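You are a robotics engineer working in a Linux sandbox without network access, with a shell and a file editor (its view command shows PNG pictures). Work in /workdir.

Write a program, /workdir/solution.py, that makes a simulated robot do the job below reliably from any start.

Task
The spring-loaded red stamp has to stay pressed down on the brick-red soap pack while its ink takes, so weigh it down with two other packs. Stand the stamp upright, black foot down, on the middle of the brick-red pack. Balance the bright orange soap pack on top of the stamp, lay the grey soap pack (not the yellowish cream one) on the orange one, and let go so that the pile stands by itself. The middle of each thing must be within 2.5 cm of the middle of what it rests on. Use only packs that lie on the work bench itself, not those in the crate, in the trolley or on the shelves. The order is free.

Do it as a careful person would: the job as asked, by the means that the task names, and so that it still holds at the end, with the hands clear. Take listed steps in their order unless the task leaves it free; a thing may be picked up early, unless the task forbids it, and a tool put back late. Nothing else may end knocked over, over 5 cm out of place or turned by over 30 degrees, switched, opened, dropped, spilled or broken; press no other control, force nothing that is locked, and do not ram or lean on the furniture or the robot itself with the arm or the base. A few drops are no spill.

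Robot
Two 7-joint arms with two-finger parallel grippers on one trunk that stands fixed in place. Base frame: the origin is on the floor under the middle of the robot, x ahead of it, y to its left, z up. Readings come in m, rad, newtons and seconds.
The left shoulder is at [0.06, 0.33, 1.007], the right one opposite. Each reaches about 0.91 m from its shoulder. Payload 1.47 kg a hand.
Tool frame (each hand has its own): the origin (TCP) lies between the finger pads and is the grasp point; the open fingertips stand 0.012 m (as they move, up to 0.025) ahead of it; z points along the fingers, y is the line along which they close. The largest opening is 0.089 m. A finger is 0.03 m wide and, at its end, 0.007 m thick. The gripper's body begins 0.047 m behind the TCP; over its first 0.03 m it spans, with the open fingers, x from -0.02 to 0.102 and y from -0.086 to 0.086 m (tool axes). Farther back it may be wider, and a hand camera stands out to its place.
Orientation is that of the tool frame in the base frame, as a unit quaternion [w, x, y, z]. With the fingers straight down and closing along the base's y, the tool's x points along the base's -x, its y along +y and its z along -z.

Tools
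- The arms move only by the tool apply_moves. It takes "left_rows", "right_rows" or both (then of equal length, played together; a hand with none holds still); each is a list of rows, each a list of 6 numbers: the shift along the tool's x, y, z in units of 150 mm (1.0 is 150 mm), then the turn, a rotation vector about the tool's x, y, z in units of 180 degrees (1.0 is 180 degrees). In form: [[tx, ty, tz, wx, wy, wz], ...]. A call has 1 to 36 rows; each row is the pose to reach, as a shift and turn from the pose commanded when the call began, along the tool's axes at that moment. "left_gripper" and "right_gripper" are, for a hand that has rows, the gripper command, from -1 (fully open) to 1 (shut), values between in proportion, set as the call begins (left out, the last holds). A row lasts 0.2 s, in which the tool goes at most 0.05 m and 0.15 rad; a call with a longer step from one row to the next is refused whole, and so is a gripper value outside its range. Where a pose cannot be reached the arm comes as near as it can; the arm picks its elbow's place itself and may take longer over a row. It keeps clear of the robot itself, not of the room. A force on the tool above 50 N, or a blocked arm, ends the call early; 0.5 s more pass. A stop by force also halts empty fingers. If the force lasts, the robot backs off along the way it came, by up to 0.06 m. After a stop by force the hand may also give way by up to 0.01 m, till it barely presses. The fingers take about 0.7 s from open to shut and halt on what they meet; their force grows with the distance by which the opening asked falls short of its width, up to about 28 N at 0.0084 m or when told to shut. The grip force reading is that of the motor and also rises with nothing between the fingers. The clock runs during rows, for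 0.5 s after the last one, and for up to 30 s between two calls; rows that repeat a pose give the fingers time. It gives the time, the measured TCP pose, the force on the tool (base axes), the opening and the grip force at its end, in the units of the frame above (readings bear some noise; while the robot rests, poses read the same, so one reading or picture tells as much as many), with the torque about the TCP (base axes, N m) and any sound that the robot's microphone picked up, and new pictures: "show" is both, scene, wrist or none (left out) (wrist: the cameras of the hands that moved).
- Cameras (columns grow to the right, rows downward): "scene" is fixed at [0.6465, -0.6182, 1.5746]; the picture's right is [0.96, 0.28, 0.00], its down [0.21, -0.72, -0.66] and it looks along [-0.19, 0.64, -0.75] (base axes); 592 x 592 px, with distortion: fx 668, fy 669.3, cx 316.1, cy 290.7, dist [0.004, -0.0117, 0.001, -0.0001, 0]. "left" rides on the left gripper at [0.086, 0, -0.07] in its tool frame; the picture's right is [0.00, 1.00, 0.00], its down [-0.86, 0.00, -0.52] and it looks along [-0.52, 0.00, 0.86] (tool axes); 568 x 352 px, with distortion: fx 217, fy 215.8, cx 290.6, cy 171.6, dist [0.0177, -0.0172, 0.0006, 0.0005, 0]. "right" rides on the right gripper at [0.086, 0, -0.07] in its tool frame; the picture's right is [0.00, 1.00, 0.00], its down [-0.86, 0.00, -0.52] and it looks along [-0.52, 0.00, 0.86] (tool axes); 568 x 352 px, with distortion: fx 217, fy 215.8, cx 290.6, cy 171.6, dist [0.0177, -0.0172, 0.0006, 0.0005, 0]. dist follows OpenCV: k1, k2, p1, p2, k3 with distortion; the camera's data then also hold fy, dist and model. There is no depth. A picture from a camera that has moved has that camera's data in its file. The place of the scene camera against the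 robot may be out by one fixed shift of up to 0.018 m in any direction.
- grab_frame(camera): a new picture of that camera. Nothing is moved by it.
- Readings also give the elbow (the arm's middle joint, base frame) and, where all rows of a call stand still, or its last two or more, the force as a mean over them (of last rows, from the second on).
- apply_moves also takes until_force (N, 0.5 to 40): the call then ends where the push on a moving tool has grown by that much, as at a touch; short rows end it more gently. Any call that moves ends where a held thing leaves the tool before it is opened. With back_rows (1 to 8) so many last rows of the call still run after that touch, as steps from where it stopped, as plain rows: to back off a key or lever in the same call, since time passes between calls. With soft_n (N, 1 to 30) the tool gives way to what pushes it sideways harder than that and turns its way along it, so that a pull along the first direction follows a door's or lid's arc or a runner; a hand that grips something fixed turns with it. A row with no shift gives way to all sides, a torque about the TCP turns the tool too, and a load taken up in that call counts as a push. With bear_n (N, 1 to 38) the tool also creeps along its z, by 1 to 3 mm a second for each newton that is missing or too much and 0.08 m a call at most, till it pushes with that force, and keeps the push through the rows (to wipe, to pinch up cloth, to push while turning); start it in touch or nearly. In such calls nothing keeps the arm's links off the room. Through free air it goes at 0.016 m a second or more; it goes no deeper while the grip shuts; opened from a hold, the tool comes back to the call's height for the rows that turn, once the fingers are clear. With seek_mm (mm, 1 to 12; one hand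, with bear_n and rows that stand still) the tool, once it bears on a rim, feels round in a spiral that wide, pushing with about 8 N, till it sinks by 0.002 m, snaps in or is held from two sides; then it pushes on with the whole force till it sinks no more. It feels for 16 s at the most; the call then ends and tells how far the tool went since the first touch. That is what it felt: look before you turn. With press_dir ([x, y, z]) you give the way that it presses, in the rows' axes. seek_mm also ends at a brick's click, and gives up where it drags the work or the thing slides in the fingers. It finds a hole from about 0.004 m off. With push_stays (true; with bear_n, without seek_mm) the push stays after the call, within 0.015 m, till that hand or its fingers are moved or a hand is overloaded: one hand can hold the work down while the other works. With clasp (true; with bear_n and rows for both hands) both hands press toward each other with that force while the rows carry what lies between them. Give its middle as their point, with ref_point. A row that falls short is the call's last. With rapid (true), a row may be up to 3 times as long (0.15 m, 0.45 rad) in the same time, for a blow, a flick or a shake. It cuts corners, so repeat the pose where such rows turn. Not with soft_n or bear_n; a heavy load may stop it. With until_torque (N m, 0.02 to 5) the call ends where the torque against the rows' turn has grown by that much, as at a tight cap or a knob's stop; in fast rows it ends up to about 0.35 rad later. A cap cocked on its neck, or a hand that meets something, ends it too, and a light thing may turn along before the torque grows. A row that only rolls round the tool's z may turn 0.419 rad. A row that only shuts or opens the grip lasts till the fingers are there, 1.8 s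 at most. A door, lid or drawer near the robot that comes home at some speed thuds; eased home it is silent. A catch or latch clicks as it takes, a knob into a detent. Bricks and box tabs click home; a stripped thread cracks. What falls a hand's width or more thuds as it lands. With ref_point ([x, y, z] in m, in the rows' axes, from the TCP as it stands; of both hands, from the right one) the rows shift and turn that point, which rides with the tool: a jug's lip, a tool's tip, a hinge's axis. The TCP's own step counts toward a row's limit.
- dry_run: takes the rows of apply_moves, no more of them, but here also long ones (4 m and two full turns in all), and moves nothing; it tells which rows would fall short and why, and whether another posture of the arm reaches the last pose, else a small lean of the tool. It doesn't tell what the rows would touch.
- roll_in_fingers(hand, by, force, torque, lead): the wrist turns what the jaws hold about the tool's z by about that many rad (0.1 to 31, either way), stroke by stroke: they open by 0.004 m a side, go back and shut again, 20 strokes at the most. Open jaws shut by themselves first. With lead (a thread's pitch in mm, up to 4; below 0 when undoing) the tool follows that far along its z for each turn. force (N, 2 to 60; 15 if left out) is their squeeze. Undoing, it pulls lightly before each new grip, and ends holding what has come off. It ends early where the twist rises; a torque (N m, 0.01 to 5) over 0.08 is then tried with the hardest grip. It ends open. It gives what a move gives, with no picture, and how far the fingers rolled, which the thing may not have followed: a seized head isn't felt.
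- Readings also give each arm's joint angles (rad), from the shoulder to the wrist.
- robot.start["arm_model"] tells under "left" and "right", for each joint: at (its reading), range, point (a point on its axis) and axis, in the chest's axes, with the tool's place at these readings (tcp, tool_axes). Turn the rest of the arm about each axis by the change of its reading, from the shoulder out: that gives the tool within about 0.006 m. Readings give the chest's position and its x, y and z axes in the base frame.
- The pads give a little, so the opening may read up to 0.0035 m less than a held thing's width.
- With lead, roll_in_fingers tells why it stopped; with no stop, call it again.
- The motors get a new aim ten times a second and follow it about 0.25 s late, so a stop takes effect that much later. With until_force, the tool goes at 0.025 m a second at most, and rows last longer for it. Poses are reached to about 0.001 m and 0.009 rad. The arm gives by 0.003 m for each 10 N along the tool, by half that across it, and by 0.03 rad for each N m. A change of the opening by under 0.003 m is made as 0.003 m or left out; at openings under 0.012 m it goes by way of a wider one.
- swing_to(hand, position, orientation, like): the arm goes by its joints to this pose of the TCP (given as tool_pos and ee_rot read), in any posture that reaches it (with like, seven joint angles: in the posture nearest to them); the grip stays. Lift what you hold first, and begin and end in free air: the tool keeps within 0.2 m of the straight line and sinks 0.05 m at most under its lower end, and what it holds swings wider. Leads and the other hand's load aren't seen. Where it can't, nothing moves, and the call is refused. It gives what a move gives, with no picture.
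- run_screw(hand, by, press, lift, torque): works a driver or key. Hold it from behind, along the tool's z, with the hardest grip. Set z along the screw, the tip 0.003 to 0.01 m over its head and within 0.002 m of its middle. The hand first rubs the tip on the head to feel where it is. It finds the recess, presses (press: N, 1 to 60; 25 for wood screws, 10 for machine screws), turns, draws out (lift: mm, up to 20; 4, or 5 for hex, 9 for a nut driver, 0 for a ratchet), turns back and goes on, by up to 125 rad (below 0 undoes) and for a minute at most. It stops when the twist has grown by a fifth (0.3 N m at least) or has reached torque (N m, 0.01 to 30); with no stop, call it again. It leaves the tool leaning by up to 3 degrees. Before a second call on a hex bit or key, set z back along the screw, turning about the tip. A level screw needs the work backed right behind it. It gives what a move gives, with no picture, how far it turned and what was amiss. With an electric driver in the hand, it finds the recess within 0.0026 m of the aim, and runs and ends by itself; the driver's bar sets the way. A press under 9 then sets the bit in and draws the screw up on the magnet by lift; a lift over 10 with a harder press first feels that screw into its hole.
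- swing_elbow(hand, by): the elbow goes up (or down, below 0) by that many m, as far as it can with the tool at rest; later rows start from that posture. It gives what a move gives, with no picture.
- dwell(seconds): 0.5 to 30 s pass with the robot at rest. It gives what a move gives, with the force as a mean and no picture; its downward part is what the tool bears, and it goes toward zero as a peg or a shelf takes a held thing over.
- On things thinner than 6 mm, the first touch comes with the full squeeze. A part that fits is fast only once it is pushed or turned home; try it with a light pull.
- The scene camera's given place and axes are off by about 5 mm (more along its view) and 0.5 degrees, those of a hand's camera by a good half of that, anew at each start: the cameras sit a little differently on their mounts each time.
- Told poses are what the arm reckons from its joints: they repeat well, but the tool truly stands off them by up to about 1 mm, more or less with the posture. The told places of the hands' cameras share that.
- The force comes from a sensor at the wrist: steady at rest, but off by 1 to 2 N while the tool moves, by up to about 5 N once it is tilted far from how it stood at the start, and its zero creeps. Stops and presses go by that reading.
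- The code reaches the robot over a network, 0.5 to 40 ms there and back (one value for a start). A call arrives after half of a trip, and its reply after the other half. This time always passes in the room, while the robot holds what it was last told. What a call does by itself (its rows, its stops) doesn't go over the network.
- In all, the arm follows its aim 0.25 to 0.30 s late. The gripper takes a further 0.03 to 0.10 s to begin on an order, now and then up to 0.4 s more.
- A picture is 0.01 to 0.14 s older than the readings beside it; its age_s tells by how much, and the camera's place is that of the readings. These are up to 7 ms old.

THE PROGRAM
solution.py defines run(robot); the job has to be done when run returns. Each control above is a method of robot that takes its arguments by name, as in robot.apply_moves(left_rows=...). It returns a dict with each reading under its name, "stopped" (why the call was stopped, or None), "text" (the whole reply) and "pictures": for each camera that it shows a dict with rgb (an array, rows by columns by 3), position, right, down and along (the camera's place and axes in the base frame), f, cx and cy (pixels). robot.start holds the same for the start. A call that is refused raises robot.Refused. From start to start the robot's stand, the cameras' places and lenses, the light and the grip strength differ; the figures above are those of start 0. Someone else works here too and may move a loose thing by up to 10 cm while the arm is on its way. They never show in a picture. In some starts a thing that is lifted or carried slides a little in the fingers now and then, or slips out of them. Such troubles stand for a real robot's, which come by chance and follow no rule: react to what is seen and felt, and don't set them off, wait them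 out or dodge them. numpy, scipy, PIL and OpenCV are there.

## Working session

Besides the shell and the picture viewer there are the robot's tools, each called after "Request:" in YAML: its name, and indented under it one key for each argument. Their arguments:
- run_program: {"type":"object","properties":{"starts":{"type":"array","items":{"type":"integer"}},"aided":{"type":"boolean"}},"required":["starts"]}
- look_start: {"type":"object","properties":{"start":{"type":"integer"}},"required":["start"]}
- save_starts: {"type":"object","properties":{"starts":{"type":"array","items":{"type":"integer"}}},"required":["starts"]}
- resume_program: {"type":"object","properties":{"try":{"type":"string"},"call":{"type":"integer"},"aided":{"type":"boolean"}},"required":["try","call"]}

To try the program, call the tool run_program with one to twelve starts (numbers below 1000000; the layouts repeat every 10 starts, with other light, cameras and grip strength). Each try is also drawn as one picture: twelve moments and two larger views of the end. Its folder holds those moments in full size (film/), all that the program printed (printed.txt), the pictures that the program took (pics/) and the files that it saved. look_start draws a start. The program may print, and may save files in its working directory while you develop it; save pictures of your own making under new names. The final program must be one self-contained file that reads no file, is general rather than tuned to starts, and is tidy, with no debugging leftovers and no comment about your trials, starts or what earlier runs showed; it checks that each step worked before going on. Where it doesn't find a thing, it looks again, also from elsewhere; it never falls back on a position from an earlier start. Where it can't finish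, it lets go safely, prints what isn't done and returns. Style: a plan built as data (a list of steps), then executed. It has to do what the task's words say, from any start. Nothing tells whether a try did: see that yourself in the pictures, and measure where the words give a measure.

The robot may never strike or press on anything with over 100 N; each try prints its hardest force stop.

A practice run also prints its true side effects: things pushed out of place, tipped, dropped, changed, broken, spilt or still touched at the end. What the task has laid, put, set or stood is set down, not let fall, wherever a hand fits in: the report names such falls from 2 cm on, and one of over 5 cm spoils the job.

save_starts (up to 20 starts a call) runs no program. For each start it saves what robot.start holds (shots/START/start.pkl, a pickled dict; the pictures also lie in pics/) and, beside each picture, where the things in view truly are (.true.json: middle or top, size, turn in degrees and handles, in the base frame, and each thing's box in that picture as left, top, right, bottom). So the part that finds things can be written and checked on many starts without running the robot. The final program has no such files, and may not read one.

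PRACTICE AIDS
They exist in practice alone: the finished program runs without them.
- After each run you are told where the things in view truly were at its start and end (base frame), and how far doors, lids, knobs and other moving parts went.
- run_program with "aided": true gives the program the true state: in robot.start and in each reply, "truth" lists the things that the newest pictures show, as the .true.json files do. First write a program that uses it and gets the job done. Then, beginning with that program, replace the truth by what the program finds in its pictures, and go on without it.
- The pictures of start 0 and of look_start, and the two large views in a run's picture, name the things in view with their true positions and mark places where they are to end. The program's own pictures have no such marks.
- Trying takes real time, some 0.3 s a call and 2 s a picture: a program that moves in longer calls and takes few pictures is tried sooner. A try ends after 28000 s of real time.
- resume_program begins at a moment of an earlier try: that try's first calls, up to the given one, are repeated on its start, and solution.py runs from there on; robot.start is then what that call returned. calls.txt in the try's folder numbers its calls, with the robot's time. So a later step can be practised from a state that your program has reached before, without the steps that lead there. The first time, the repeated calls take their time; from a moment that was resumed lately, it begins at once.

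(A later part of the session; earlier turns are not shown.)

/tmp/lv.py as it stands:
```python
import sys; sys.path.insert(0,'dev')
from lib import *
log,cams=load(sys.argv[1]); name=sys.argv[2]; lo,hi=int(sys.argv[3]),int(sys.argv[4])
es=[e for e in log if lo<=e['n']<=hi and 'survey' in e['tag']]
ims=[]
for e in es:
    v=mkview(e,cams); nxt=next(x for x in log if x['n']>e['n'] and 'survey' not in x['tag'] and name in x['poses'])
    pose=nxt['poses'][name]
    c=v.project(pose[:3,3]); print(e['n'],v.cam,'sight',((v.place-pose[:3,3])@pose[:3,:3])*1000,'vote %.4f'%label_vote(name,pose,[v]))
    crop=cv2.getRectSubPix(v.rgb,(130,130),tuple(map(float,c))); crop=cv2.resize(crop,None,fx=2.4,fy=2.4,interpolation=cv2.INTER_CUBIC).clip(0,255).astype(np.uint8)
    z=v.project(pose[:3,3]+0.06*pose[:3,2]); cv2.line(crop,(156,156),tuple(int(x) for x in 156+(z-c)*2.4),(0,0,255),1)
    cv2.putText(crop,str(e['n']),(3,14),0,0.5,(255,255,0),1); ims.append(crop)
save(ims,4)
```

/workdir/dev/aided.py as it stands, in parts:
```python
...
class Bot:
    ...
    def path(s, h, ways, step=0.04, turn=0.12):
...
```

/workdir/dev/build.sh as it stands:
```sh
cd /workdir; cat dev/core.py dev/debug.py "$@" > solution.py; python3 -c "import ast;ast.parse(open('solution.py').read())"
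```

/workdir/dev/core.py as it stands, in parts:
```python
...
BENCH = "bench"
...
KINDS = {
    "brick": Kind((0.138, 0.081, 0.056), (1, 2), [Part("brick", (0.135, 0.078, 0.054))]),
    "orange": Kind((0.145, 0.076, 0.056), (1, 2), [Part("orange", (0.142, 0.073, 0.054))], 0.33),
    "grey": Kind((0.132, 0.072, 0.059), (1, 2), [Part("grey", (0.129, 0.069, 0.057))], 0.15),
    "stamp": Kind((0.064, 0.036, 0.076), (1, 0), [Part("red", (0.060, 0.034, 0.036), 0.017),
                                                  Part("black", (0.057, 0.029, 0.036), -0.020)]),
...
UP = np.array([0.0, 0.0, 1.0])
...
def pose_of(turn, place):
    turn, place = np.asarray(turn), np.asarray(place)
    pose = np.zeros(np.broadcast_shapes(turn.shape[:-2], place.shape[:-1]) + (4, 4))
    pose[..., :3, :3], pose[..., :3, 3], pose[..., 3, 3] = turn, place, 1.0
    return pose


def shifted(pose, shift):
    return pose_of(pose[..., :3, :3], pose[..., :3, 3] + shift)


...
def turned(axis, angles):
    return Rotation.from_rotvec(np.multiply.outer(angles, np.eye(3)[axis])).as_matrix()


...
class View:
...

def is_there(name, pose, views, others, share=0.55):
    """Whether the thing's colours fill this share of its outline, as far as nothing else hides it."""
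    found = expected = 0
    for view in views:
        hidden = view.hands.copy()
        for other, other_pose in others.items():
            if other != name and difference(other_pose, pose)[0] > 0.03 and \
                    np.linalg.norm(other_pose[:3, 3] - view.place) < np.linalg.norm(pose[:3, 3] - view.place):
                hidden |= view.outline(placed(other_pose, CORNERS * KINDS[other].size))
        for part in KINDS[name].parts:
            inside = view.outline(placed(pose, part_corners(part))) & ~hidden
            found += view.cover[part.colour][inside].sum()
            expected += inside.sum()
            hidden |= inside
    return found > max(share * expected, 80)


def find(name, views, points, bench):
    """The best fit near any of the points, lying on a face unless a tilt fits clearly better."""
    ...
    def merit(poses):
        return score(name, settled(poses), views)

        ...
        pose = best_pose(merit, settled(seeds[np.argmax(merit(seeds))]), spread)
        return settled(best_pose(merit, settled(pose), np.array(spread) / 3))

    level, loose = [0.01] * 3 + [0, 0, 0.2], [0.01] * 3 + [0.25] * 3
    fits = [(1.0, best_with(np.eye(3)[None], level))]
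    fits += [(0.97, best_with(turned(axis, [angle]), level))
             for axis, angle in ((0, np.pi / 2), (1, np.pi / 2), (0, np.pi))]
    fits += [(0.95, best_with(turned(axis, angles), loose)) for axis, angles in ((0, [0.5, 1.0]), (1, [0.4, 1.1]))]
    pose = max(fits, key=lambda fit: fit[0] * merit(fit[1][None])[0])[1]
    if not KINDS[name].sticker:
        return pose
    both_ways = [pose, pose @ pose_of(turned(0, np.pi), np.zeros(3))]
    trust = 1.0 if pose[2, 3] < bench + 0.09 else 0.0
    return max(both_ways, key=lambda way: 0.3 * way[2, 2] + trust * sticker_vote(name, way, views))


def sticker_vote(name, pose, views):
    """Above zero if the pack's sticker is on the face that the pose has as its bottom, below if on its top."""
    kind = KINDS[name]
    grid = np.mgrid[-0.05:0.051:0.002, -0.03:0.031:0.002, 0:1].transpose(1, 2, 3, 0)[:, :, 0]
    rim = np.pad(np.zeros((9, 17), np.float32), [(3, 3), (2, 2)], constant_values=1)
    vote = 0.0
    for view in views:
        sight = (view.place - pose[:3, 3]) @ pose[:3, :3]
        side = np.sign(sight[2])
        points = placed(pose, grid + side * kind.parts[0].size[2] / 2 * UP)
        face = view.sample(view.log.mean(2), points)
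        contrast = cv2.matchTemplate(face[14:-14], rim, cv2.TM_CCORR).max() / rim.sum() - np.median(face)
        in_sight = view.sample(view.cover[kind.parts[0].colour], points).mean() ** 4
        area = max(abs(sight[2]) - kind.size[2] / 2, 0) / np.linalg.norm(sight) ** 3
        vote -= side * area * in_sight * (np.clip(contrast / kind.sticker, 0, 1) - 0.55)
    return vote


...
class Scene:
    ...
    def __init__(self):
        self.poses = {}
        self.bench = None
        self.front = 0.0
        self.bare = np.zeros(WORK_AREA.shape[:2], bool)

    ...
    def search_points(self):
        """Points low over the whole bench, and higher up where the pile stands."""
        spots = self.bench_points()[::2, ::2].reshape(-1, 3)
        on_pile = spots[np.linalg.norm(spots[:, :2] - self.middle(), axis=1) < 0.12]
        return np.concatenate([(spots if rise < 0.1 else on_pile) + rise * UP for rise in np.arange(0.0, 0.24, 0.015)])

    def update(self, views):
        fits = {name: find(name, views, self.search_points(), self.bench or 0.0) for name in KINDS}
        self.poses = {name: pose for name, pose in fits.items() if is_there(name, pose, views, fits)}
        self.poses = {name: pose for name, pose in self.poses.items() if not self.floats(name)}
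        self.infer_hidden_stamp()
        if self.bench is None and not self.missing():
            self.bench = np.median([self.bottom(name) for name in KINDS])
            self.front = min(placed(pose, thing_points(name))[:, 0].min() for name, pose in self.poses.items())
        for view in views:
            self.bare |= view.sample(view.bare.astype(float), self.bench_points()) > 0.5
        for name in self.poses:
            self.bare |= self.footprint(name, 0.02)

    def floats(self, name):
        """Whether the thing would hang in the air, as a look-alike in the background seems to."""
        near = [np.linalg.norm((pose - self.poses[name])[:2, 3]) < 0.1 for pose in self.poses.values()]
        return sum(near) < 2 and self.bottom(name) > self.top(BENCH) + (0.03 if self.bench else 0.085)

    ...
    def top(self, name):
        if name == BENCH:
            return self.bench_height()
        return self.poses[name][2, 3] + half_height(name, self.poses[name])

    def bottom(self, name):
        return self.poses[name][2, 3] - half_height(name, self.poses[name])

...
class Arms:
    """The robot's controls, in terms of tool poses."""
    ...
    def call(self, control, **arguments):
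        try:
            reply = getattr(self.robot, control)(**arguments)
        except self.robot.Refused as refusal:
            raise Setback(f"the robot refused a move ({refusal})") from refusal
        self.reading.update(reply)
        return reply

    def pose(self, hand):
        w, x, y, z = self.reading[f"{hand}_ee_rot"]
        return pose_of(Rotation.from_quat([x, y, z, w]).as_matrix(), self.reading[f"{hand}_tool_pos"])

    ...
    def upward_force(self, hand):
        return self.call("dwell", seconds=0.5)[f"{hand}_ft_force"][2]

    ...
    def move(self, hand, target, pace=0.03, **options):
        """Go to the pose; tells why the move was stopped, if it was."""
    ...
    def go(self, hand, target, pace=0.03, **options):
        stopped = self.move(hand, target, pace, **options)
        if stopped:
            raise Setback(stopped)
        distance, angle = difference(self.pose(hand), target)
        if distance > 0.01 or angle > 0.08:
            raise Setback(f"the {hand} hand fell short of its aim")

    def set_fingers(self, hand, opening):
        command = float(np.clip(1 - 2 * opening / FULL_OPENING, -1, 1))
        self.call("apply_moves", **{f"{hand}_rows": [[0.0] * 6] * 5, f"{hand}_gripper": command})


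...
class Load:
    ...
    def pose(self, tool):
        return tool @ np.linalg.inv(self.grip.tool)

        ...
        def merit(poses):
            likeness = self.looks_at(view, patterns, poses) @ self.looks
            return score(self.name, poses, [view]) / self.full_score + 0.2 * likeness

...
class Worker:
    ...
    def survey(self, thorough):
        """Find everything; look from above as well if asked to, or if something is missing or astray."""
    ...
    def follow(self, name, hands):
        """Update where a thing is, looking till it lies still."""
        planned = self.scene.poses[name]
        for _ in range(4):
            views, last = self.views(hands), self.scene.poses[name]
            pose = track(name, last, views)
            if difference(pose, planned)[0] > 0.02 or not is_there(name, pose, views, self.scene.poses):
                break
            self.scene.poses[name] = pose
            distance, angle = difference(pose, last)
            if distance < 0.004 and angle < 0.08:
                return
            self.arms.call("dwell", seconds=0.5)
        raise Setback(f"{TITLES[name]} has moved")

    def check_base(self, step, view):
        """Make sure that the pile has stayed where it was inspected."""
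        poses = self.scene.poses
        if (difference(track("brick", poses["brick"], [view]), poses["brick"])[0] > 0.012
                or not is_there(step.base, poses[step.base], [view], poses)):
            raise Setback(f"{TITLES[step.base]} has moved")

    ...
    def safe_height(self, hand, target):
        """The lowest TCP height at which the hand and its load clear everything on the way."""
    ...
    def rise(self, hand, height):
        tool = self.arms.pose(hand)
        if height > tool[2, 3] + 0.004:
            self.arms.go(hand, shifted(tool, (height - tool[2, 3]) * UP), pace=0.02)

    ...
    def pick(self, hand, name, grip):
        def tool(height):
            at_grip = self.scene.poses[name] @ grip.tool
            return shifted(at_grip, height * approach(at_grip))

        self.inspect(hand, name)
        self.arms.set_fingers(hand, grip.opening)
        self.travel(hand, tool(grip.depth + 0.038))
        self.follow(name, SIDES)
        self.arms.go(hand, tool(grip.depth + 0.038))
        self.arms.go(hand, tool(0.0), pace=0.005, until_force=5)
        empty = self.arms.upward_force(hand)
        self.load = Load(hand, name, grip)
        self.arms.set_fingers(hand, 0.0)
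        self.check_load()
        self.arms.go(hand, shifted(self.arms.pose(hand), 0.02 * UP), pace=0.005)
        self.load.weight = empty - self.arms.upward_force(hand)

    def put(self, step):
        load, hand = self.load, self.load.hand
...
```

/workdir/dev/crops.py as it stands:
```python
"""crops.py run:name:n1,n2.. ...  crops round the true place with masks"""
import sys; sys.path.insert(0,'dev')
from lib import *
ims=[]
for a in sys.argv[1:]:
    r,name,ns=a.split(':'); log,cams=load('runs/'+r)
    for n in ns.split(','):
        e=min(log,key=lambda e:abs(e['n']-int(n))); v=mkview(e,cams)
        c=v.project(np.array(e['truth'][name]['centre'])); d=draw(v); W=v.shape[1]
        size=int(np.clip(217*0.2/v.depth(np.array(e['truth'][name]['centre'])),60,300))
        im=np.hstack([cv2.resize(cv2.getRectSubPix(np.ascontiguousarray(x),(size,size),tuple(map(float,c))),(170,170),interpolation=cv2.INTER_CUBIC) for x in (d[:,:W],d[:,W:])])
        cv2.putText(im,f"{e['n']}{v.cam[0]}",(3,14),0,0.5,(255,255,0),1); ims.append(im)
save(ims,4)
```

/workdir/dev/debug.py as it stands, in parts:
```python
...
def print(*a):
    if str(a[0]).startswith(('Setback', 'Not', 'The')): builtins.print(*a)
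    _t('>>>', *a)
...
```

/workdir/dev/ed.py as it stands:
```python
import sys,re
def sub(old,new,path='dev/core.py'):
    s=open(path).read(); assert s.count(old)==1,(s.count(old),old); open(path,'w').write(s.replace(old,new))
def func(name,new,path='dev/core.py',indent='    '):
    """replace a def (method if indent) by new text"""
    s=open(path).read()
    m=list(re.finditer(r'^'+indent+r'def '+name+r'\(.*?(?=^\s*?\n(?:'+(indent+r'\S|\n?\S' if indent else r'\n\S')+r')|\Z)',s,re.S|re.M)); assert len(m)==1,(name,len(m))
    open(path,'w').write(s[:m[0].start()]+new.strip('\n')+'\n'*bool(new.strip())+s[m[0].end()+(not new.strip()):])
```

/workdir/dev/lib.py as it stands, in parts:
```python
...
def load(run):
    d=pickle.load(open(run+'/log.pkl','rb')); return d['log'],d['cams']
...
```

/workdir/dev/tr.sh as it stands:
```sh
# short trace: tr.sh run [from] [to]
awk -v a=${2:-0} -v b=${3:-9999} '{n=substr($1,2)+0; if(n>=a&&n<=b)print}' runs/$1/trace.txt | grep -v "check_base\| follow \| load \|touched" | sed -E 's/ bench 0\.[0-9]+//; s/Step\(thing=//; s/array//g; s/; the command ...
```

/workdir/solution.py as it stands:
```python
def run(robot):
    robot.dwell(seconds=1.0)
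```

Request:
resume_program:
  try: "016_start9"
  call: 340

```text
start 9: the program ran to its end; ended at 521 s after 1 calls; force stops 1, the hardest at 50 N; side effects: dusty herb was dropped, not set down; picture: runs/018_start9/film.png
truly, at the start (base frame, m): self-inking stamp middle [0.6, 0.07, 0.894], turned 90.0 degrees; turmeric soap pack middle [0.62, -0.1, 0.878], turned 90.0 degrees; sticky herbal soap pack middle [0.62, -0.3, 0.878], turned 90.0 degrees; dusty rose soap pack middle [0.64, 0.2, 0.879], turned 90.0 degrees; stamp's sprung foot middle [0.6, 0.07, 0.869], slid to -0.0 (shut 0.0, open 0.012)
truly, at the end (base frame, m): self-inking stamp middle [0.61, -0.448, 0.894], turned 1.0 degrees; turmeric soap pack middle [0.621, -0.089, 0.878], turned 89.0 degrees; sticky herbal soap pack middle [0.723, -0.218, 0.888], turned -66.0 degrees; dusty rose soap pack middle [0.64, 0.2, 0.879], turned 90.0 degrees; stamp's sprung foot middle [0.61, -0.448, 0.869], slid to -0.0 (shut 0.0, open 0.012)
truly, parts that move: stamp's sprung foot slides from 0 (shut) to 12 (open) mm: -0 at the start, -0 to -0 on the way, -0 at the end; scan key slides from 0 (shut) to 2 (open) mm: -0 at the start, -0 to -0 on the way, -0 at the end; print key slides from 0 (shut) to 2 (open) mm: -0 at the start, -0 to -0 on the way, -0 at the end; top pedestal drawer slides from 0 (shut) to 455 (open) mm: 0 at the start, 0 to 0 on the way, 0 at the end
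```

Request:
resume_program:
  try: "016_start9"
  call: 374

```text
start 9: the program ran to its end; ended at 566 s after 1 calls; force stops 0; side effects: dusty herb was dropped, not set down; picture: runs/019_start9/film.png
truly, at the start (base frame, m): self-inking stamp middle [0.6, 0.07, 0.894], turned 90.0 degrees; turmeric soap pack middle [0.62, -0.1, 0.878], turned 90.0 degrees; sticky herbal soap pack middle [0.62, -0.3, 0.878], turned 90.0 degrees; dusty rose soap pack middle [0.64, 0.2, 0.879], turned 90.0 degrees; stamp's sprung foot middle [0.6, 0.07, 0.869], slid to -0.0 (shut 0.0, open 0.012)
truly, at the end (base frame, m): self-inking stamp middle [0.61, -0.448, 0.894], turned 1.0 degrees; turmeric soap pack middle [0.621, -0.089, 0.878], turned 89.0 degrees; sticky herbal soap pack middle [0.723, -0.218, 0.888], turned -66.0 degrees; dusty rose soap pack middle [0.64, 0.2, 0.879], turned 90.0 degrees; stamp's sprung foot middle [0.61, -0.448, 0.869], slid to -0.0 (shut 0.0, open 0.012)
truly, parts that move: stamp's sprung foot slides from 0 (shut) to 12 (open) mm: -0 at the start, -0 to -0 on the way, -0 at the end; scan key slides from 0 (shut) to 2 (open) mm: -0 at the start, -0 to -0 on the way, -0 at the end
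```

Request:
resume_program:
  try: "016_start9"
  call: 170

```text
start 9: the program ran to its end; ended at 262 s after 1 calls; force stops 0; side effects: dusty herb was dropped, not set down; picture: runs/020_start9/film.png
truly, at the start (base frame, m): self-inking stamp middle [0.6, 0.07, 0.894], turned 90.0 degrees; turmeric soap pack middle [0.62, -0.1, 0.878], turned 90.0 degrees; sticky herbal soap pack middle [0.62, -0.3, 0.878], turned 90.0 degrees; dusty rose soap pack middle [0.64, 0.2, 0.879], turned 90.0 degrees; stamp's sprung foot middle [0.6, 0.07, 0.869], slid to -0.0 (shut 0.0, open 0.012)
truly, at the end (base frame, m): self-inking stamp middle [0.611, -0.448, 0.894], turned 0.0 degrees; turmeric soap pack middle [0.621, -0.089, 0.878], turned 89.0 degrees; sticky herbal soap pack middle [0.599, -0.325, 0.888], turned -7.0 degrees; dusty rose soap pack middle [0.64, 0.2, 0.879], turned 90.0 degrees; stamp's sprung foot middle [0.611, -0.448, 0.869], slid to -0.0 (shut 0.0, open 0.012); dusty aqua soap pack middle [0.87, -0.05, 0.878], turned 90.0 degrees; dusty lemon soap pack middle [0.89, 0.08, 0.878], turned 90.0 degrees
truly, parts that move: stamp's sprung foot slides from 0 (shut) to 12 (open) mm: -0 at the start, -0 to -0 on the way, -0 at the end; scan key slides from 0 (shut) to 2 (open) mm: -0 at the start, -0 to -0 on the way, -0 at the end; print key slides from 0 (shut) to 2 (open) mm: -0 at the start, -0 to -0 on the way, -0 at the end; top pedestal drawer slides from 0 (shut) to 455 (open) mm: 0 at the start, 0 to 0 on the way, 0 at the end
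```

Request:
resume_program:
  try: "016_start9"
  call: 161

```text
start 9: the program ran to its end; ended at 244 s after 1 calls; force stops 0; side effects: dusty herb is still touched; picture: runs/021_start9/film.png
truly, at the start (base frame, m): self-inking stamp middle [0.6, 0.07, 0.894], turned 90.0 degrees; turmeric soap pack middle [0.62, -0.1, 0.878], turned 90.0 degrees; sticky herbal soap pack middle [0.62, -0.3, 0.878], turned 90.0 degrees; dusty rose soap pack middle [0.64, 0.2, 0.879], turned 90.0 degrees; stamp's sprung foot middle [0.6, 0.07, 0.869], slid to -0.0 (shut 0.0, open 0.012)
truly, at the end (base frame, m): self-inking stamp middle [0.611, -0.448, 0.894], turned 0.0 degrees; turmeric soap pack middle [0.621, -0.089, 0.878], turned 89.0 degrees; sticky herbal soap pack middle [0.608, -0.31, 0.907], turned -70.0 degrees; dusty rose soap pack middle [0.64, 0.2, 0.879], turned 90.0 degrees; stamp's sprung foot middle [0.611, -0.448, 0.869], slid to -0.0 (shut 0.0, open 0.012); shelf care card middle [0.82, -0.37, 0.85], turned -90.0 degrees; dusty aqua soap pack middle [0.87, -0.05, 0.878], turned 90.0 degrees
truly, parts that move: stamp's sprung foot slides from 0 (shut) to 12 (open) mm: -0 at the start, -0 to -0 on the way, -0 at the end; scan key slides from 0 (shut) to 2 (open) mm: -0 at the start, -0 to -0 on the way, -0 at the end; print key slides from 0 (shut) to 2 (open) mm: -0 at the start, -0 to -0 on the way, -0 at the end; top pedestal drawer slides from 0 (shut) to 455 (open) mm: 0 at the start, 0 to 0 on the way, 0 at the end
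```

```bash
cd /workdir && sed -n 155,166p runs/016_start9/calls.txt; python3 - <<'E'
import sys; sys.path.insert(0,'dev')
from lib import *
log,cams=load('runs/016_start9')
for e in log:
    if 150<=e['n']<=172: r=e['read']; print(e['n'],e['tag'],np.array(r['right_tool_pos'])*1000,r['right_ft_force'],r['right_moment'],r['right_gripper_width'],r['right_gripper_force'],e['truth']['orange'])
E
```

```text
155 233.7 s apply_moves
156 237.8 s apply_moves
157 238.8 s dwell
158 240.6 s apply_moves
159 240.6 s grab_frame
160 242.3 s apply_moves
161 243.3 s dwell
162 245.1 s apply_moves
163 247.3 s apply_moves
164 249.4 s apply_moves
165 251.4 s apply_moves
166 255.8 s apply_moves
153 pick/follow [ 609.2 -313.5  966. ] [0.0, 0.1, -0.2] [-0.01, 0.0, -0.01] 0.0768 0.0 {'name': 'sticky herbal soap pack', 'centre': [0.608, -0.31, 0.888], 'size': [0.076, 0.145, 0.056], 'yaw': 131.0, 'tilt': 90, 'foot_top_z': [0.85, 0.926]}
154 pick/follow [ 609.2 -313.5  966. ] [0.0, 0.1, -0.2] [-0.01, 0.0, -0.01] 0.0768 0.0 {'name': 'sticky herbal soap pack', 'centre': [0.608, -0.31, 0.888], 'size': [0.076, 0.145, 0.056], 'yaw': 131.0, 'tilt': 90, 'foot_top_z': [0.85, 0.926]}
159 pick/check_load [ 607.3 -312.5  894.8] [-0.1, 0.0, -0.2] [0.0, -0.01, -0.01] 0.0564 28.0 {'name': 'sticky herbal soap pack', 'centre': [0.608, -0.31, 0.888], 'size': [0.076, 0.145, 0.056], 'yaw': -102.0, 'tilt': 90, 'foot_top_z': [0.85, 0.926]}
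168 survey [ 444.3 -383.5 1153.5] [0.0, -0.3, 0.2] [0.0, 0.01, 0.02] 0.0888 0.0 {'name': 'sticky herbal soap pack', 'centre': [0.611, -0.32, 0.888], 'size': [0.076, 0.145, 0.056], 'yaw': 107.0, 'tilt': 90, 'foot_top_z': [0.85, 0.926]}
169 survey [ 444.3 -383.5 1153.5] [0.0, -0.3, 0.2] [0.0, 0.01, 0.02] 0.0888 0.0 {'name': 'sticky herbal soap pack', 'centre': [0.611, -0.32, 0.888], 'size': [0.076, 0.145, 0.056], 'yaw': 107.0, 'tilt': 90, 'foot_top_z': [0.85, 0.926]}
171 survey [ 444.2 -383.6 1153.6] [-0.3, -0.1, 0.3] [-0.02, 0.0, -0.02] 0.0888 0.2 {'name': 'sticky herbal soap pack', 'centre': [0.611, -0.32, 0.888], 'size': [0.076, 0.145, 0.056], 'yaw': 107.0, 'tilt': 90, 'foot_top_z': [0.85, 0.926]}
```

```bash
cd /workdir && cat dev/core.py > solution.py && cat >> solution.py <<'E'

def run(robot):
    a = Arms(robot); h = 'right'
    def show(tag):
        r = a.reading
        print(tag, r['clock'], np.round(r['right_tool_pos'], 3), r['right_gripper_width'], r['right_gripper_force'], r['right_ft_force'],
              [(t['centre'], t['tilt']) for t in r.get('truth', []) if 'herbal' in t['name']])
    a.call('grab_frame', camera='scene'); show('before')
    s = a.move(h, shifted(a.pose(h), 0.085 * UP), pace=0.02, show='both'); print(s); print(a.reading['text'][-300:]); show('after')
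    a.call('dwell', seconds=1.0); a.call('grab_frame', camera='scene'); show('later')
E
```

```text
(no output)
```

Request:
resume_program:
  try: "016_start9"
  call: 161
  aided: true

```text
start 9: the program ran to its end; ended at 245 s after 4 calls; force stops 0; side effects: none; picture: runs/022_start9/film.png
truly, at the start (base frame, m): self-inking stamp middle [0.6, 0.07, 0.894], turned 90.0 degrees; turmeric soap pack middle [0.62, -0.1, 0.878], turned 90.0 degrees; sticky herbal soap pack middle [0.62, -0.3, 0.878], turned 90.0 degrees; dusty rose soap pack middle [0.64, 0.2, 0.879], turned 90.0 degrees; stamp's sprung foot middle [0.6, 0.07, 0.869], slid to -0.0 (shut 0.0, open 0.012)
truly, at the end (base frame, m): self-inking stamp middle [0.611, -0.448, 0.894], turned 0.0 degrees; turmeric soap pack middle [0.621, -0.089, 0.878], turned 89.0 degrees; sticky herbal soap pack middle [0.601, -0.319, 0.888], turned -102.0 degrees; dusty rose soap pack middle [0.64, 0.2, 0.879], turned 90.0 degrees; stamp's sprung foot middle [0.611, -0.448, 0.869], slid to -0.0 (shut 0.0, open 0.012); shelf care card middle [0.82, -0.37, 0.85], turned -90.0 degrees; dusty aqua soap pack middle [0.87, -0.05, 0.878], turned 90.0 degrees
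truly, parts that move: stamp's sprung foot slides from 0 (shut) to 12 (open) mm: -0 at the start, -0 to -0 on the way, -0 at the end
before 242.2 [ 0.607 -0.312  0.928] 0.0564 27.2 [-0.2, 0.0, -5.3] [([0.608, -0.31, 0.907], 90)]
stopped in row 5 (right hand): the held thing left the tool; the commanded pose is now the measured one
: [0.234, -0.192, 1.2061]
right joints allow a turn about the tool's z of: [3.316, -3.142]
chest position: [-0.0001, -0.0002, 1.007]
chest axes: [[1.0, 0.0, 0.0], [0.0, 1.0, 0.0], [0.0, 0.0, 1.0]]
stopped in row 5 (right hand): the held thing left the tool; the commanded pose is now the measured one
after 243.8 [ 0.607 -0.313  1.013] 0.0 22.1 [-0.1, -0.3, -0.7] [([0.601, -0.319, 0.888], 90)]
later 245.3 [ 0.607 -0.313  1.013] 0.0 23.0 [-0.2, -0.5, -0.1] [([0.601, -0.319, 0.888], 90)]
```

```bash
cd /workdir && python3 - <<'E'
s=open('solution.py').read()
s=s.replace("print(a.reading['text'][-300:]); ","").replace(", show='both'","")
s=s.replace("    a.call('dwell', seconds=1.0); a.call('grab_frame', camera='scene'); show('later')\n",
"    a.set_fingers(h, 0.077); a.go(h, shifted(a.pose(h), 0.06 * UP), pace=0.008); a.call('dwell', seconds=15.0); a.call('grab_frame', camera='scene'); show('later')\n")
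open('solution.py','w').write(s)
E
```

```text
(no output)
```

Request:
resume_program:
  try: "016_start9"
  call: 161
  aided: true

```text
start 9: the program ran to its end; ended at 264 s after 6 calls; force stops 0; side effects: none; picture: runs/023_start9/film.png
truly, at the start (base frame, m): self-inking stamp middle [0.6, 0.07, 0.894], turned 90.0 degrees; turmeric soap pack middle [0.62, -0.1, 0.878], turned 90.0 degrees; sticky herbal soap pack middle [0.62, -0.3, 0.878], turned 90.0 degrees; dusty rose soap pack middle [0.64, 0.2, 0.879], turned 90.0 degrees; stamp's sprung foot middle [0.6, 0.07, 0.869], slid to -0.0 (shut 0.0, open 0.012)
truly, at the end (base frame, m): self-inking stamp middle [0.611, -0.448, 0.894], turned 0.0 degrees; turmeric soap pack middle [0.621, -0.089, 0.878], turned 89.0 degrees; sticky herbal soap pack middle [0.601, -0.319, 0.888], turned -102.0 degrees; dusty rose soap pack middle [0.64, 0.2, 0.879], turned 90.0 degrees; stamp's sprung foot middle [0.611, -0.448, 0.869], slid to -0.0 (shut 0.0, open 0.012); shelf care card middle [0.82, -0.37, 0.85], turned -90.0 degrees; dusty aqua soap pack middle [0.87, -0.05, 0.878], turned 90.0 degrees
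truly, parts that move: stamp's sprung foot slides from 0 (shut) to 12 (open) mm: -0 at the start, -0 to -0 on the way, -0 at the end
before 242.2 [ 0.607 -0.312  0.928] 0.0564 27.2 [-0.2, 0.0, -5.3] [([0.608, -0.31, 0.907], 90)]
stopped in row 5 (right hand): the held thing left the tool; the commanded pose is now the measured one
after 243.8 [ 0.607 -0.313  1.013] 0.0 22.1 [-0.1, -0.3, -0.7] [([0.601, -0.319, 0.888], 90)]
later 263.6 [ 0.607 -0.313  1.073] 0.0768 0.0 [-0.1, -0.2, -0.1] [([0.601, -0.319, 0.888], 90)]
```

```bash
cd /workdir && cat > solution.py <<'E'
def run(robot):
    r = robot.start
    print(r['clock'], r['right_tool_pos'], r['right_gripper_width'], r.get('stopped'))
    r = robot.dwell(seconds=2.0)
    print(r['clock'], r['right_tool_pos'], r['right_gripper_width'], r['right_ft_force'])
E
```

```text
(no output)
```

Request:
resume_program:
  try: "016_start9"
  call: 162

```text
start 9: the program ran to its end; ended at 246 s after 1 calls; force stops 0; side effects: none; picture: runs/024_start9/film.png
truly, at the start (base frame, m): self-inking stamp middle [0.6, 0.07, 0.894], turned 90.0 degrees; turmeric soap pack middle [0.62, -0.1, 0.878], turned 90.0 degrees; sticky herbal soap pack middle [0.62, -0.3, 0.878], turned 90.0 degrees; dusty rose soap pack middle [0.64, 0.2, 0.879], turned 90.0 degrees; stamp's sprung foot middle [0.6, 0.07, 0.869], slid to -0.0 (shut 0.0, open 0.012)
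truly, at the end (base frame, m): self-inking stamp middle [0.611, -0.448, 0.894], turned 0.0 degrees; turmeric soap pack middle [0.621, -0.089, 0.878], turned 89.0 degrees; sticky herbal soap pack middle [0.603, -0.314, 0.888], turned -116.0 degrees; dusty rose soap pack middle [0.64, 0.2, 0.879], turned 90.0 degrees; stamp's sprung foot middle [0.611, -0.448, 0.869], slid to -0.0 (shut 0.0, open 0.012); shelf care card middle [0.82, -0.37, 0.85], turned -90.0 degrees; dusty aqua soap pack middle [0.87, -0.05, 0.878], turned 90.0 degrees
truly, parts that move: stamp's sprung foot slides from 0 (shut) to 12 (open) mm: -0 at the start, -0 to -0 on the way, -0 at the end
244.0 [0.6072, -0.3128, 1.0178] 0.0 stopped in row 5 (right hand): the held thing left the tool; the commanded pose is now the measured one
246.5 [0.6074, -0.3127, 1.0179] 0.0 [0.0, -0.3, -0.4]
```

Request:
resume_program:
  try: "016_start9"
  call: 164

```text
start 9: the program ran to its end; ended at 251 s after 1 calls; force stops 0; side effects: none; picture: runs/025_start9/film.png
truly, at the start (base frame, m): self-inking stamp middle [0.6, 0.07, 0.894], turned 90.0 degrees; turmeric soap pack middle [0.62, -0.1, 0.878], turned 90.0 degrees; sticky herbal soap pack middle [0.62, -0.3, 0.878], turned 90.0 degrees; dusty rose soap pack middle [0.64, 0.2, 0.879], turned 90.0 degrees; stamp's sprung foot middle [0.6, 0.07, 0.869], slid to -0.0 (shut 0.0, open 0.012)
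truly, at the end (base frame, m): self-inking stamp middle [0.611, -0.448, 0.894], turned 0.0 degrees; turmeric soap pack middle [0.621, -0.089, 0.878], turned 89.0 degrees; sticky herbal soap pack middle [0.601, -0.328, 0.888], turned -97.0 degrees; dusty rose soap pack middle [0.64, 0.2, 0.879], turned 90.0 degrees; stamp's sprung foot middle [0.611, -0.448, 0.869], slid to -0.0 (shut 0.0, open 0.012); shelf care card middle [0.82, -0.37, 0.85], turned -90.0 degrees; dusty aqua soap pack middle [0.87, -0.05, 0.878], turned 90.0 degrees
truly, parts that move: stamp's sprung foot slides from 0 (shut) to 12 (open) mm: -0 at the start, -0 to -0 on the way, -0 at the end
248.2 [0.6069, -0.3128, 1.0784] 0.0768 None
250.7 [0.607, -0.3127, 1.0785] 0.0768 [0.1, -0.2, -0.3]
```

```bash
cd /workdir && cat dev/core.py > solution.py && cat >> solution.py <<'E'

def run(robot):
    w = Worker(robot); a = w.arms; h = 'right'
    print(a.move(h, shifted(a.pose(h), 0.085 * UP), pace=0.02))
    a.set_fingers(h, 0.077); a.go(h, shifted(a.pose(h), 0.06 * UP), pace=0.008)
    w.survey(True)
E
```

```text
(no output)
```

Request:
resume_program:
  try: "016_start9"
  call: 161

```text
start 9: the program ran to its end; ended at 270 s after 14 calls; force stops 0; side effects: none; picture: runs/026_start9/film.png
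truly, at the start (base frame, m): self-inking stamp middle [0.6, 0.07, 0.894], turned 90.0 degrees; turmeric soap pack middle [0.62, -0.1, 0.878], turned 90.0 degrees; sticky herbal soap pack middle [0.62, -0.3, 0.878], turned 90.0 degrees; dusty rose soap pack middle [0.64, 0.2, 0.879], turned 90.0 degrees; stamp's sprung foot middle [0.6, 0.07, 0.869], slid to -0.0 (shut 0.0, open 0.012)
truly, at the end (base frame, m): self-inking stamp middle [0.611, -0.448, 0.894], turned 0.0 degrees; turmeric soap pack middle [0.621, -0.089, 0.878], turned 89.0 degrees; sticky herbal soap pack middle [0.605, -0.314, 0.888], turned 85.0 degrees; dusty rose soap pack middle [0.64, 0.2, 0.879], turned 90.0 degrees; stamp's sprung foot middle [0.611, -0.448, 0.869], slid to -0.0 (shut 0.0, open 0.012)
truly, parts that move: stamp's sprung foot slides from 0 (shut) to 12 (open) mm: -0 at the start, -0 to -0 on the way, -0 at the end
stopped in row 5 (right hand): the held thing left the tool; the commanded pose is now the measured one
```

```bash
cd /workdir && bash dev/tr.sh 016_start11 119 300 | grep -v "survey 2\|Setting" | cut -c1-180; echo; bash dev/tr.sh 016_start8 60 230 | grep -v "survey 2" | cut -c1-180; echo; bash dev/tr.sh 016_start12 110 290 | grep -v "survey 2" | cut -c1-180
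```

```text
[119 160s] TRUE orange [0.57, 0.002, 1.002] -> [0.569, -0.003, 1.002] 90.0 0
[119 160s] >>> Setback: injected drop.
[131 181s] survey 4 2.9s brick ok | orange ok | grey d[ 1.6 -4.3 1.6] yaw 0 tilt 180/180 | stamp ok strays ['grey']
[133 186s] choose 0.2s 'grey', base='bench') ('left', ([ 5.4, -0. , -13.8]), ([72. , 88.8, 25.7]))
[136 190s] track pick/inspect/follow grey 6.9 3
[160 221s] goal [570. 190. 917.1] up [1. 0. 0.]
[179 254s] survey 4 2.9s brick ok | orange ok | grey d[-0.1 -3.8 1.1] yaw -5 tilt 90/90 | stamp ok strays ['grey']
[181 260s] choose 0.3s 'grey', base='bench') ('left', ([-125.1, -0. , -27.5]), ([72. , 88.8, 32.2]))
[183 262s] track pick/inspect/follow grey 4.3 6
[183 262s] >>> Setback: the grey pack has moved.
[193 280s] survey 4 3.4s brick ok | orange ok | grey d[ 0.3 -3.3 1.1] yaw -5 tilt 90/90 | stamp ok strays ['grey']
[195 286s] choose 0.3s 'grey', base='bench') ('left', ([-124.2, -0. , -27.5]), ([72. , 88.8, 32.3]))
[197 289s] track pick/inspect/follow grey 2.5 8
[197 289s] >>> Setback: the grey pack has moved.
[207 307s] survey 4 3.0s brick ok | orange ok | stamp ok MISSING ['grey'] strays []
[213 321s] survey 6 4.6s brick ok | orange ok | grey d[ 1.2 -2.4 1.1] yaw -2 tilt 90/90 | stamp ok strays ['grey']
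[215 328s] choose 0.3s 'grey', base='bench') ('left', ([-121.9, -0. , 82.5]), ([72. , 88.8, 58.1]))
[239 365s] goal [570. 200. 880.6] up [0. 0. 1.]
[260 399s] survey 4 3.4s brick ok | orange ok | grey d[ 2.2 -6.2 1.6] yaw -2 tilt 180/180 | stamp ok strays ['grey']
[262 405s] choose 0.2s 'grey', base='bench') ('left', ([-1.8, -0. , -6.9]), ([72. , 88.8, 25.6]))
[264 408s] track pick/inspect/follow grey 8.1 0
[271 413s] track pick/follow grey 5.3 1
[290 439s] goal [570. 200. 917.1] up [1. 0. 0.]

[60 104s] INJECT drop
[61 106s] >>> Setback: injected drop.
[74 131s] survey 4 3.2s brick ok | orange ok | grey ok | stamp d[1.5 2.9 6.3] yaw 0 tilt 92/90 strays ['stamp']
[74 131s] >>> Setting the stamp on the bench.
[76 136s] choose 0.2s 'stamp', base='bench') ('right', ([-88.8, -6.3, -6.9]), ([63. , 83. , 8.8]))
[91 158s] stopped put/rise stopped in row 5 (right hand): the held thing left the tool
[91 158s] >>> Setback: stopped in row 5 (right hand): the held thing left the tool
[105 187s] survey 4 3.0s brick ok | orange ok | grey ok | stamp d[2.4 1.9 1.7] yaw -0 tilt 90/90 strays ['stamp']
[105 187s] >>> Setting the stamp on the bench.
[107 192s] choose 0.2s 'stamp', base='bench') ('right', ([-89.1, -0. , -6.9]), ([63. , 83. , 8.5]))
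[138 230s] goal [ 570. -390. 869.7] up [-0. 1. 0.]
[158 264s] survey 4 3.2s brick ok | orange ok | grey ok | stamp d[4.5 2.7 1.7] yaw -0 tilt 90/90 strays ['stamp']
[160 270s] choose 0.1s 'stamp', base='bench') ('right', ([ -0.2, -0. , -13.8]), ([63. , 83. , 8.5]))
[183 300s] >>> Setback: no room to set the stamp down as it is held.
[191 310s] stopped let_go stopped in row 10 (right hand): the force on the tool changed by as much as was asked
[205 335s] survey 4 3.8s brick ok | orange ok | grey ok | stamp ok strays []
[205 335s] >>> Setting the stamp on the brick-red pack.
[207 340s] choose 0.1s 'stamp', base='brick') ('right', ([-2.1, 0. , 20.6]), ([37. , 57. , 16.2]))

[114 171s] survey 4 2.9s brick ok | orange d[1.4 0.1 2.8] yaw 1 tilt 153/155 | grey ok | stamp ok strays ['stamp', 'orange']
[114 171s] >>> Setting the stamp on the bench.
[116 176s] choose 0.4s 'stamp', base='bench') ('right', ([ 1.7, -0. , 20.6]), ([37. , 57. , 16.2]))
[137 199s] goal [ 560. -240. 888.] up [0. 0. 1.]
[155 230s] survey 4 3.5s brick ok | orange d[1.1 0. 3.9] yaw 1 tilt 153/155 | grey ok | stamp ok strays ['orange']
[155 230s] >>> Setting the orange pack on the bench.
[157 236s] choose 0.1s 'orange', base='bench') ('right', ([-3.9, -3.8, 20.6]), ([76. , 88.8, 50.3]))
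[179 268s] goal [ 560. -440. 922.5] up [1. 0. 0.]
[199 307s] survey 4 3.1s brick ok | orange d[0.5 0.4 0.5] yaw 1 tilt 90/90 | grey ok | stamp ok strays ['orange']
[201 312s] choose 0.2s 'orange', base='bench') ('right', ([62.3, 0. , 82.5]), ([76. , 88.8, 63.9]))
[224 347s] goal [ 560. -440. 878.] up [0. 0. 1.]
[245 383s] survey 4 3.1s brick ok | orange ok | grey ok | stamp ok strays []
[245 383s] >>> Setting the stamp on the brick-red pack.
[247 387s] choose 0.1s 'stamp', base='brick') ('right', ([-0. , 0. , 20.6]), ([37. , 57. , 16.2]))
[287 435s] >>> Setting the orange pack on the stamp.
[289 438s] choose 0.0s 'orange', base='stamp') ('right', ([ 1.6, 0. , 20.6]), ([76. , 88.8, 24.3]))
```

```bash
cd /workdir && sed -i 's/label_vote/sticker_vote/' /tmp/lv.py && python3 /tmp/lv.py runs/016_start11 grey 170 214 | tr '\n' ';'; python3 dev/crops.py 016_start11:grey:172,173,175,178,183,197,200,201,203,206,209,212
```

```text
172 left sight [-344.8 -212.1   13.4] vote 0.0000;173 right sight [-348.7  133.9  509.4] vote -0.0001;175 left sight [-339.7   34.5   61.8] vote 0.0210;178 right sight [-342.1  173.7  255.8] vote -0.0007;186 left sight [-344.9 -214.7   13. ] vote 0.0000;187 right sight [-348.6  125.8  511.3] vote -0.0001;189 left sight [-338.9   33.7   61.8] vote 0.0180;192 right sight [-342.5  169.1  258.6] vote -0.0002;200 left sight [-343.1  215.2   -5.4] vote 0.0000;201 right sight [-348.5 -104.9 -518.8] vote 0.0001;203 left sight [-339.2  -30.3  -65.5] vote -0.0433;206 right sight [-341.8 -158.9 -266.3] vote 0.0004;209 left sight [-339.5  107.5  152.6] vote 0.2638;212 right sight [-342.8 -295.8 -490.5] vote 0.0000;
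```

View /workdir/my/m.png

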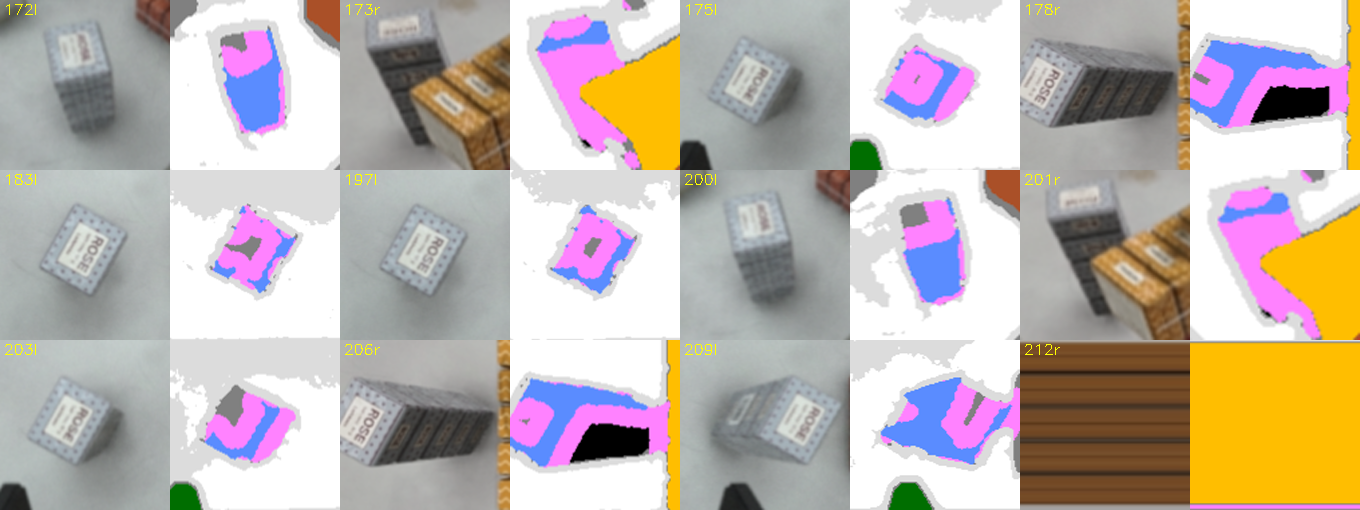

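```bash
cd /workdir && python3 - <<'E'
import sys; sys.path.insert(0,'dev')
from ed import *
s=open('dev/core.py').read()
a=s.index('    pose = max(fits, key=lambda fit: fit[0] * merit'); b=s.index('\n\ndef sticker_vote')
s=s[:a]+"    return max(fits, key=lambda fit: fit[0] * merit(fit[1][None])[0])[1]\n"+s[b:]
open('dev/core.py','w').write(s)
sub("""        self.poses = {}
        self.bench = None
""","""        self.poses, self.last_seen = {}, {}
        self.bench = None
""")
sub("""        fits = {name: find(name, views, self.search_points(), self.bench or 0.0) for name in KINDS}
        self.poses = {name: pose for name, pose in fits.items() if is_there(name, pose, views, fits)}
        self.poses = {name: pose for name, pose in self.poses.items() if not self.floats(name)}
""","""        self.last_seen.update(self.poses)
        fits = {name: find(name, views, self.search_points(), self.bench or 0.0) for name in KINDS}
        self.poses = {name: pose for name, pose in fits.items() if is_there(name, pose, views, fits, share=0.48)}
        self.poses = {name: self.facing(name, views) for name in self.poses if not self.floats(name)}
""")
sub("""    def floats(self, name):""",'''    def facing(self, name, views):
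        """A pack's box fits either way up; on the bench, its sticker or else its last pose decides."""
        pose = self.poses[name]
        if not KINDS[name].sticker:
            return pose
        both_ways = [pose, pose @ pose_of(turned(0, np.pi), np.zeros(3))]
        if self.bottom(name) > self.top(BENCH) + 0.03:
            return max(both_ways, key=lambda way: way[2, 2])
        before = self.last_seen.get(name, np.eye(4))[:3, 2]
        return max(both_ways, key=lambda way: 0.5 * way[:3, 2] @ before + sticker_vote(name, way, views))

    def floats(self, name):''')
sub("def is_there(name, pose, views, others, share=0.55):","def is_there(name, pose, views, others, share):")
sub("not is_there(name, pose, views, self.scene.poses):","not is_there(name, pose, views, self.scene.poses, share=0.3):")
sub("or not is_there(step.base, poses[step.base], [view], poses)):","or not is_there(step.base, poses[step.base], [view], poses, share=0.55)):")
sub("""        self.arms.go(hand, shifted(self.arms.pose(hand), 0.02 * UP), pace=0.005)
        self.load.weight = empty - self.arms.upward_force(hand)
""","""        self.arms.go(hand, shifted(self.arms.pose(hand), 0.02 * UP), pace=0.005)
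        self.rise(hand, self.safe_height(hand, self.arms.pose(hand)))
        self.load.weight = empty - self.arms.upward_force(hand)
""")
E
python3 dev/mkinject.py 11:drop:grey:0,33 13:drop:grey:20,-25 14:drop:stamp:-62,0 15:drop:orange:10,22
```

```text
(no output)
```

Request:
run_program:
  starts: [11,13,14,15]
  aided: true

```text
start 11: the program ran to its end; ended at 514 s after 294 calls; force stops 0; side effects: stamp tipped; dusty rose was dropped, not set down; picture: runs/027_start11/film.png
truly, at the start (base frame, m): self-inking stamp middle [0.55, 0.17, 0.894], turned 90.0 degrees; turmeric soap pack middle [0.57, 0.0, 0.878], turned 90.0 degrees; sticky herbal soap pack middle [0.57, -0.2, 0.878], turned 90.0 degrees; dusty rose soap pack middle [0.59, 0.3, 0.879], turned 90.0 degrees; stamp's sprung foot middle [0.55, 0.17, 0.869], slid to -0.0 (shut 0.0, open 0.012)
truly, at the end (base frame, m): self-inking stamp middle [0.567, -0.065, 0.882], turned -4.0 degrees; turmeric soap pack middle [0.57, 0.0, 0.878], turned 90.0 degrees; sticky herbal soap pack middle [0.566, -0.133, 0.888], turned -108.0 degrees; dusty rose soap pack middle [0.566, 0.096, 0.886], turned 51.0 degrees; stamp's sprung foot middle [0.567, -0.065, 0.907], slid to -0.0 (shut 0.0, open 0.012)
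truly, parts that move: stamp's sprung foot slides from 0 (shut) to 12 (open) mm: -0 at the start, -0 to 8.2 on the way, -0 at the end; scan key slides from 0 (shut) to 2 (open) mm: -0 at the start, -0 to -0 on the way, -0 at the end
Setback: injected drop.
Setback: stopped in row 9 (right hand): the force on the tool changed by as much as was asked; the commanded pose now lies on the row's line, as far along as the tool got.
Setback: stopped in row 9 (right hand): the force on the tool changed by as much as was asked; the commanded pose now lies on the row's line, as far along as the tool got.
Setback: stopped in row 10 (right hand): the force on the tool changed by as much as was asked; the commanded pose now lies on the row's line, as far along as the tool got.
Setback: stopped in row 10 (right hand): the force on the tool changed by as much as was asked; the commanded pose now lies on the row's line, as far along as the tool got.
Setback: stopped in row 10 (right hand): the force on the tool changed by as much as was asked; the commanded pose now lies on the row's line, as far along as the tool got.
Not done: the stamp is not on the brick-red pack.
Not done: the orange pack is not on the stamp.
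Not done: the grey pack is not on the orange pack.

start 13: the program ran to its end; ended at 347 s after 251 calls; force stops 0; side effects: none; picture: runs/027_start13/film.png
truly, at the start (base frame, m): self-inking stamp middle [0.6, 0.07, 0.894], turned 90.0 degrees; turmeric soap pack middle [0.62, -0.1, 0.878], turned 90.0 degrees; sticky herbal soap pack middle [0.62, -0.3, 0.878], turned 90.0 degrees; dusty rose soap pack middle [0.64, 0.2, 0.879], turned 90.0 degrees; stamp's sprung foot middle [0.6, 0.07, 0.869], slid to -0.0 (shut 0.0, open 0.012)
truly, at the end (base frame, m): self-inking stamp middle [0.621, -0.1, 0.938], turned 0.0 degrees; turmeric soap pack middle [0.62, -0.1, 0.878], turned 90.0 degrees; sticky herbal soap pack middle [0.622, -0.096, 0.998], turned 90.0 degrees; dusty rose soap pack middle [0.62, -0.096, 1.055], turned 91.0 degrees; stamp's sprung foot middle [0.621, -0.1, 0.925], slid to 0.012 (shut 0.0, open 0.012)
truly, parts that move: stamp's sprung foot slides from 0 (shut) to 12 (open) mm: -0 at the start, -0 to 12 on the way, 12 at the end
Setback: stopped in row 5 (left hand): the held thing left the tool; the commanded pose is now the measured one.
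Setback: injected drop.
Setback: the left hand fell short of its aim.
The pile stands.

start 14: the program ran to its end; ended at 496 s after 333 calls; force stops 0; side effects: none; picture: runs/027_start14/film.png
truly, at the start (base frame, m): self-inking stamp middle [0.55, 0.17, 0.894], turned 90.0 degrees; turmeric soap pack middle [0.57, 0.0, 0.878], turned 90.0 degrees; sticky herbal soap pack middle [0.57, -0.2, 0.878], turned 90.0 degrees; dusty rose soap pack middle [0.59, 0.3, 0.879], turned 90.0 degrees; stamp's sprung foot middle [0.55, 0.17, 0.869], slid to -0.0 (shut 0.0, open 0.012)
truly, at the end (base frame, m): self-inking stamp middle [0.57, 0.0, 0.938], turned 0.0 degrees; turmeric soap pack middle [0.57, 0.001, 0.878], turned 90.0 degrees; sticky herbal soap pack middle [0.571, -0.001, 0.998], turned 89.0 degrees; dusty rose soap pack middle [0.571, 0.0, 1.055], turned 90.0 degrees; stamp's sprung foot middle [0.57, 0.0, 0.925], slid to 0.012 (shut 0.0, open 0.012)
truly, parts that move: stamp's sprung foot slides from 0 (shut) to 12 (open) mm: -0 at the start, -0 to 12 on the way, 12 at the end; top pedestal drawer slides from 0 (shut) to 455 (open) mm: 0 at the start, 0 to 0 on the way, 0 at the end; scan key slides from 0 (shut) to 2 (open) mm: -0 at the start, -0 to -0 on the way, -0 at the end
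Setback: stopped in row 9 (left hand): the held thing left the tool; the commanded pose is now the measured one.
Setback: injected drop.
Setback: stopped in row 8 (right hand): the held thing left the tool; the commanded pose is now the measured one.
Setback: no room to set the stamp down as it is held.
Setback: no room to set the stamp down as it is held.
The pile stands.

start 15: the program ran to its end; ended at 385 s after 261 calls; force stops 0; side effects: none; picture: runs/027_start15/film.png
truly, at the start (base frame, m): self-inking stamp middle [0.55, 0.12, 0.894], turned 90.0 degrees; turmeric soap pack middle [0.57, -0.05, 0.878], turned 90.0 degrees; sticky herbal soap pack middle [0.57, -0.25, 0.878], turned 90.0 degrees; dusty rose soap pack middle [0.59, 0.25, 0.879], turned 90.0 degrees; stamp's sprung foot middle [0.55, 0.12, 0.869], slid to -0.0 (shut 0.0, open 0.012)
truly, at the end (base frame, m): self-inking stamp middle [0.567, -0.056, 0.938], turned -2.0 degrees; turmeric soap pack middle [0.57, -0.05, 0.878], turned 90.0 degrees; sticky herbal soap pack middle [0.567, -0.056, 0.998], turned 88.0 degrees; dusty rose soap pack middle [0.564, -0.055, 1.055], turned 89.0 degrees; stamp's sprung foot middle [0.567, -0.056, 0.925], slid to 0.012 (shut 0.0, open 0.012)
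truly, parts that move: stamp's sprung foot slides from 0 (shut) to 12 (open) mm: -0 at the start, -0 to 12 on the way, 12 at the end
Setback: injected drop.
The pile stands.
```

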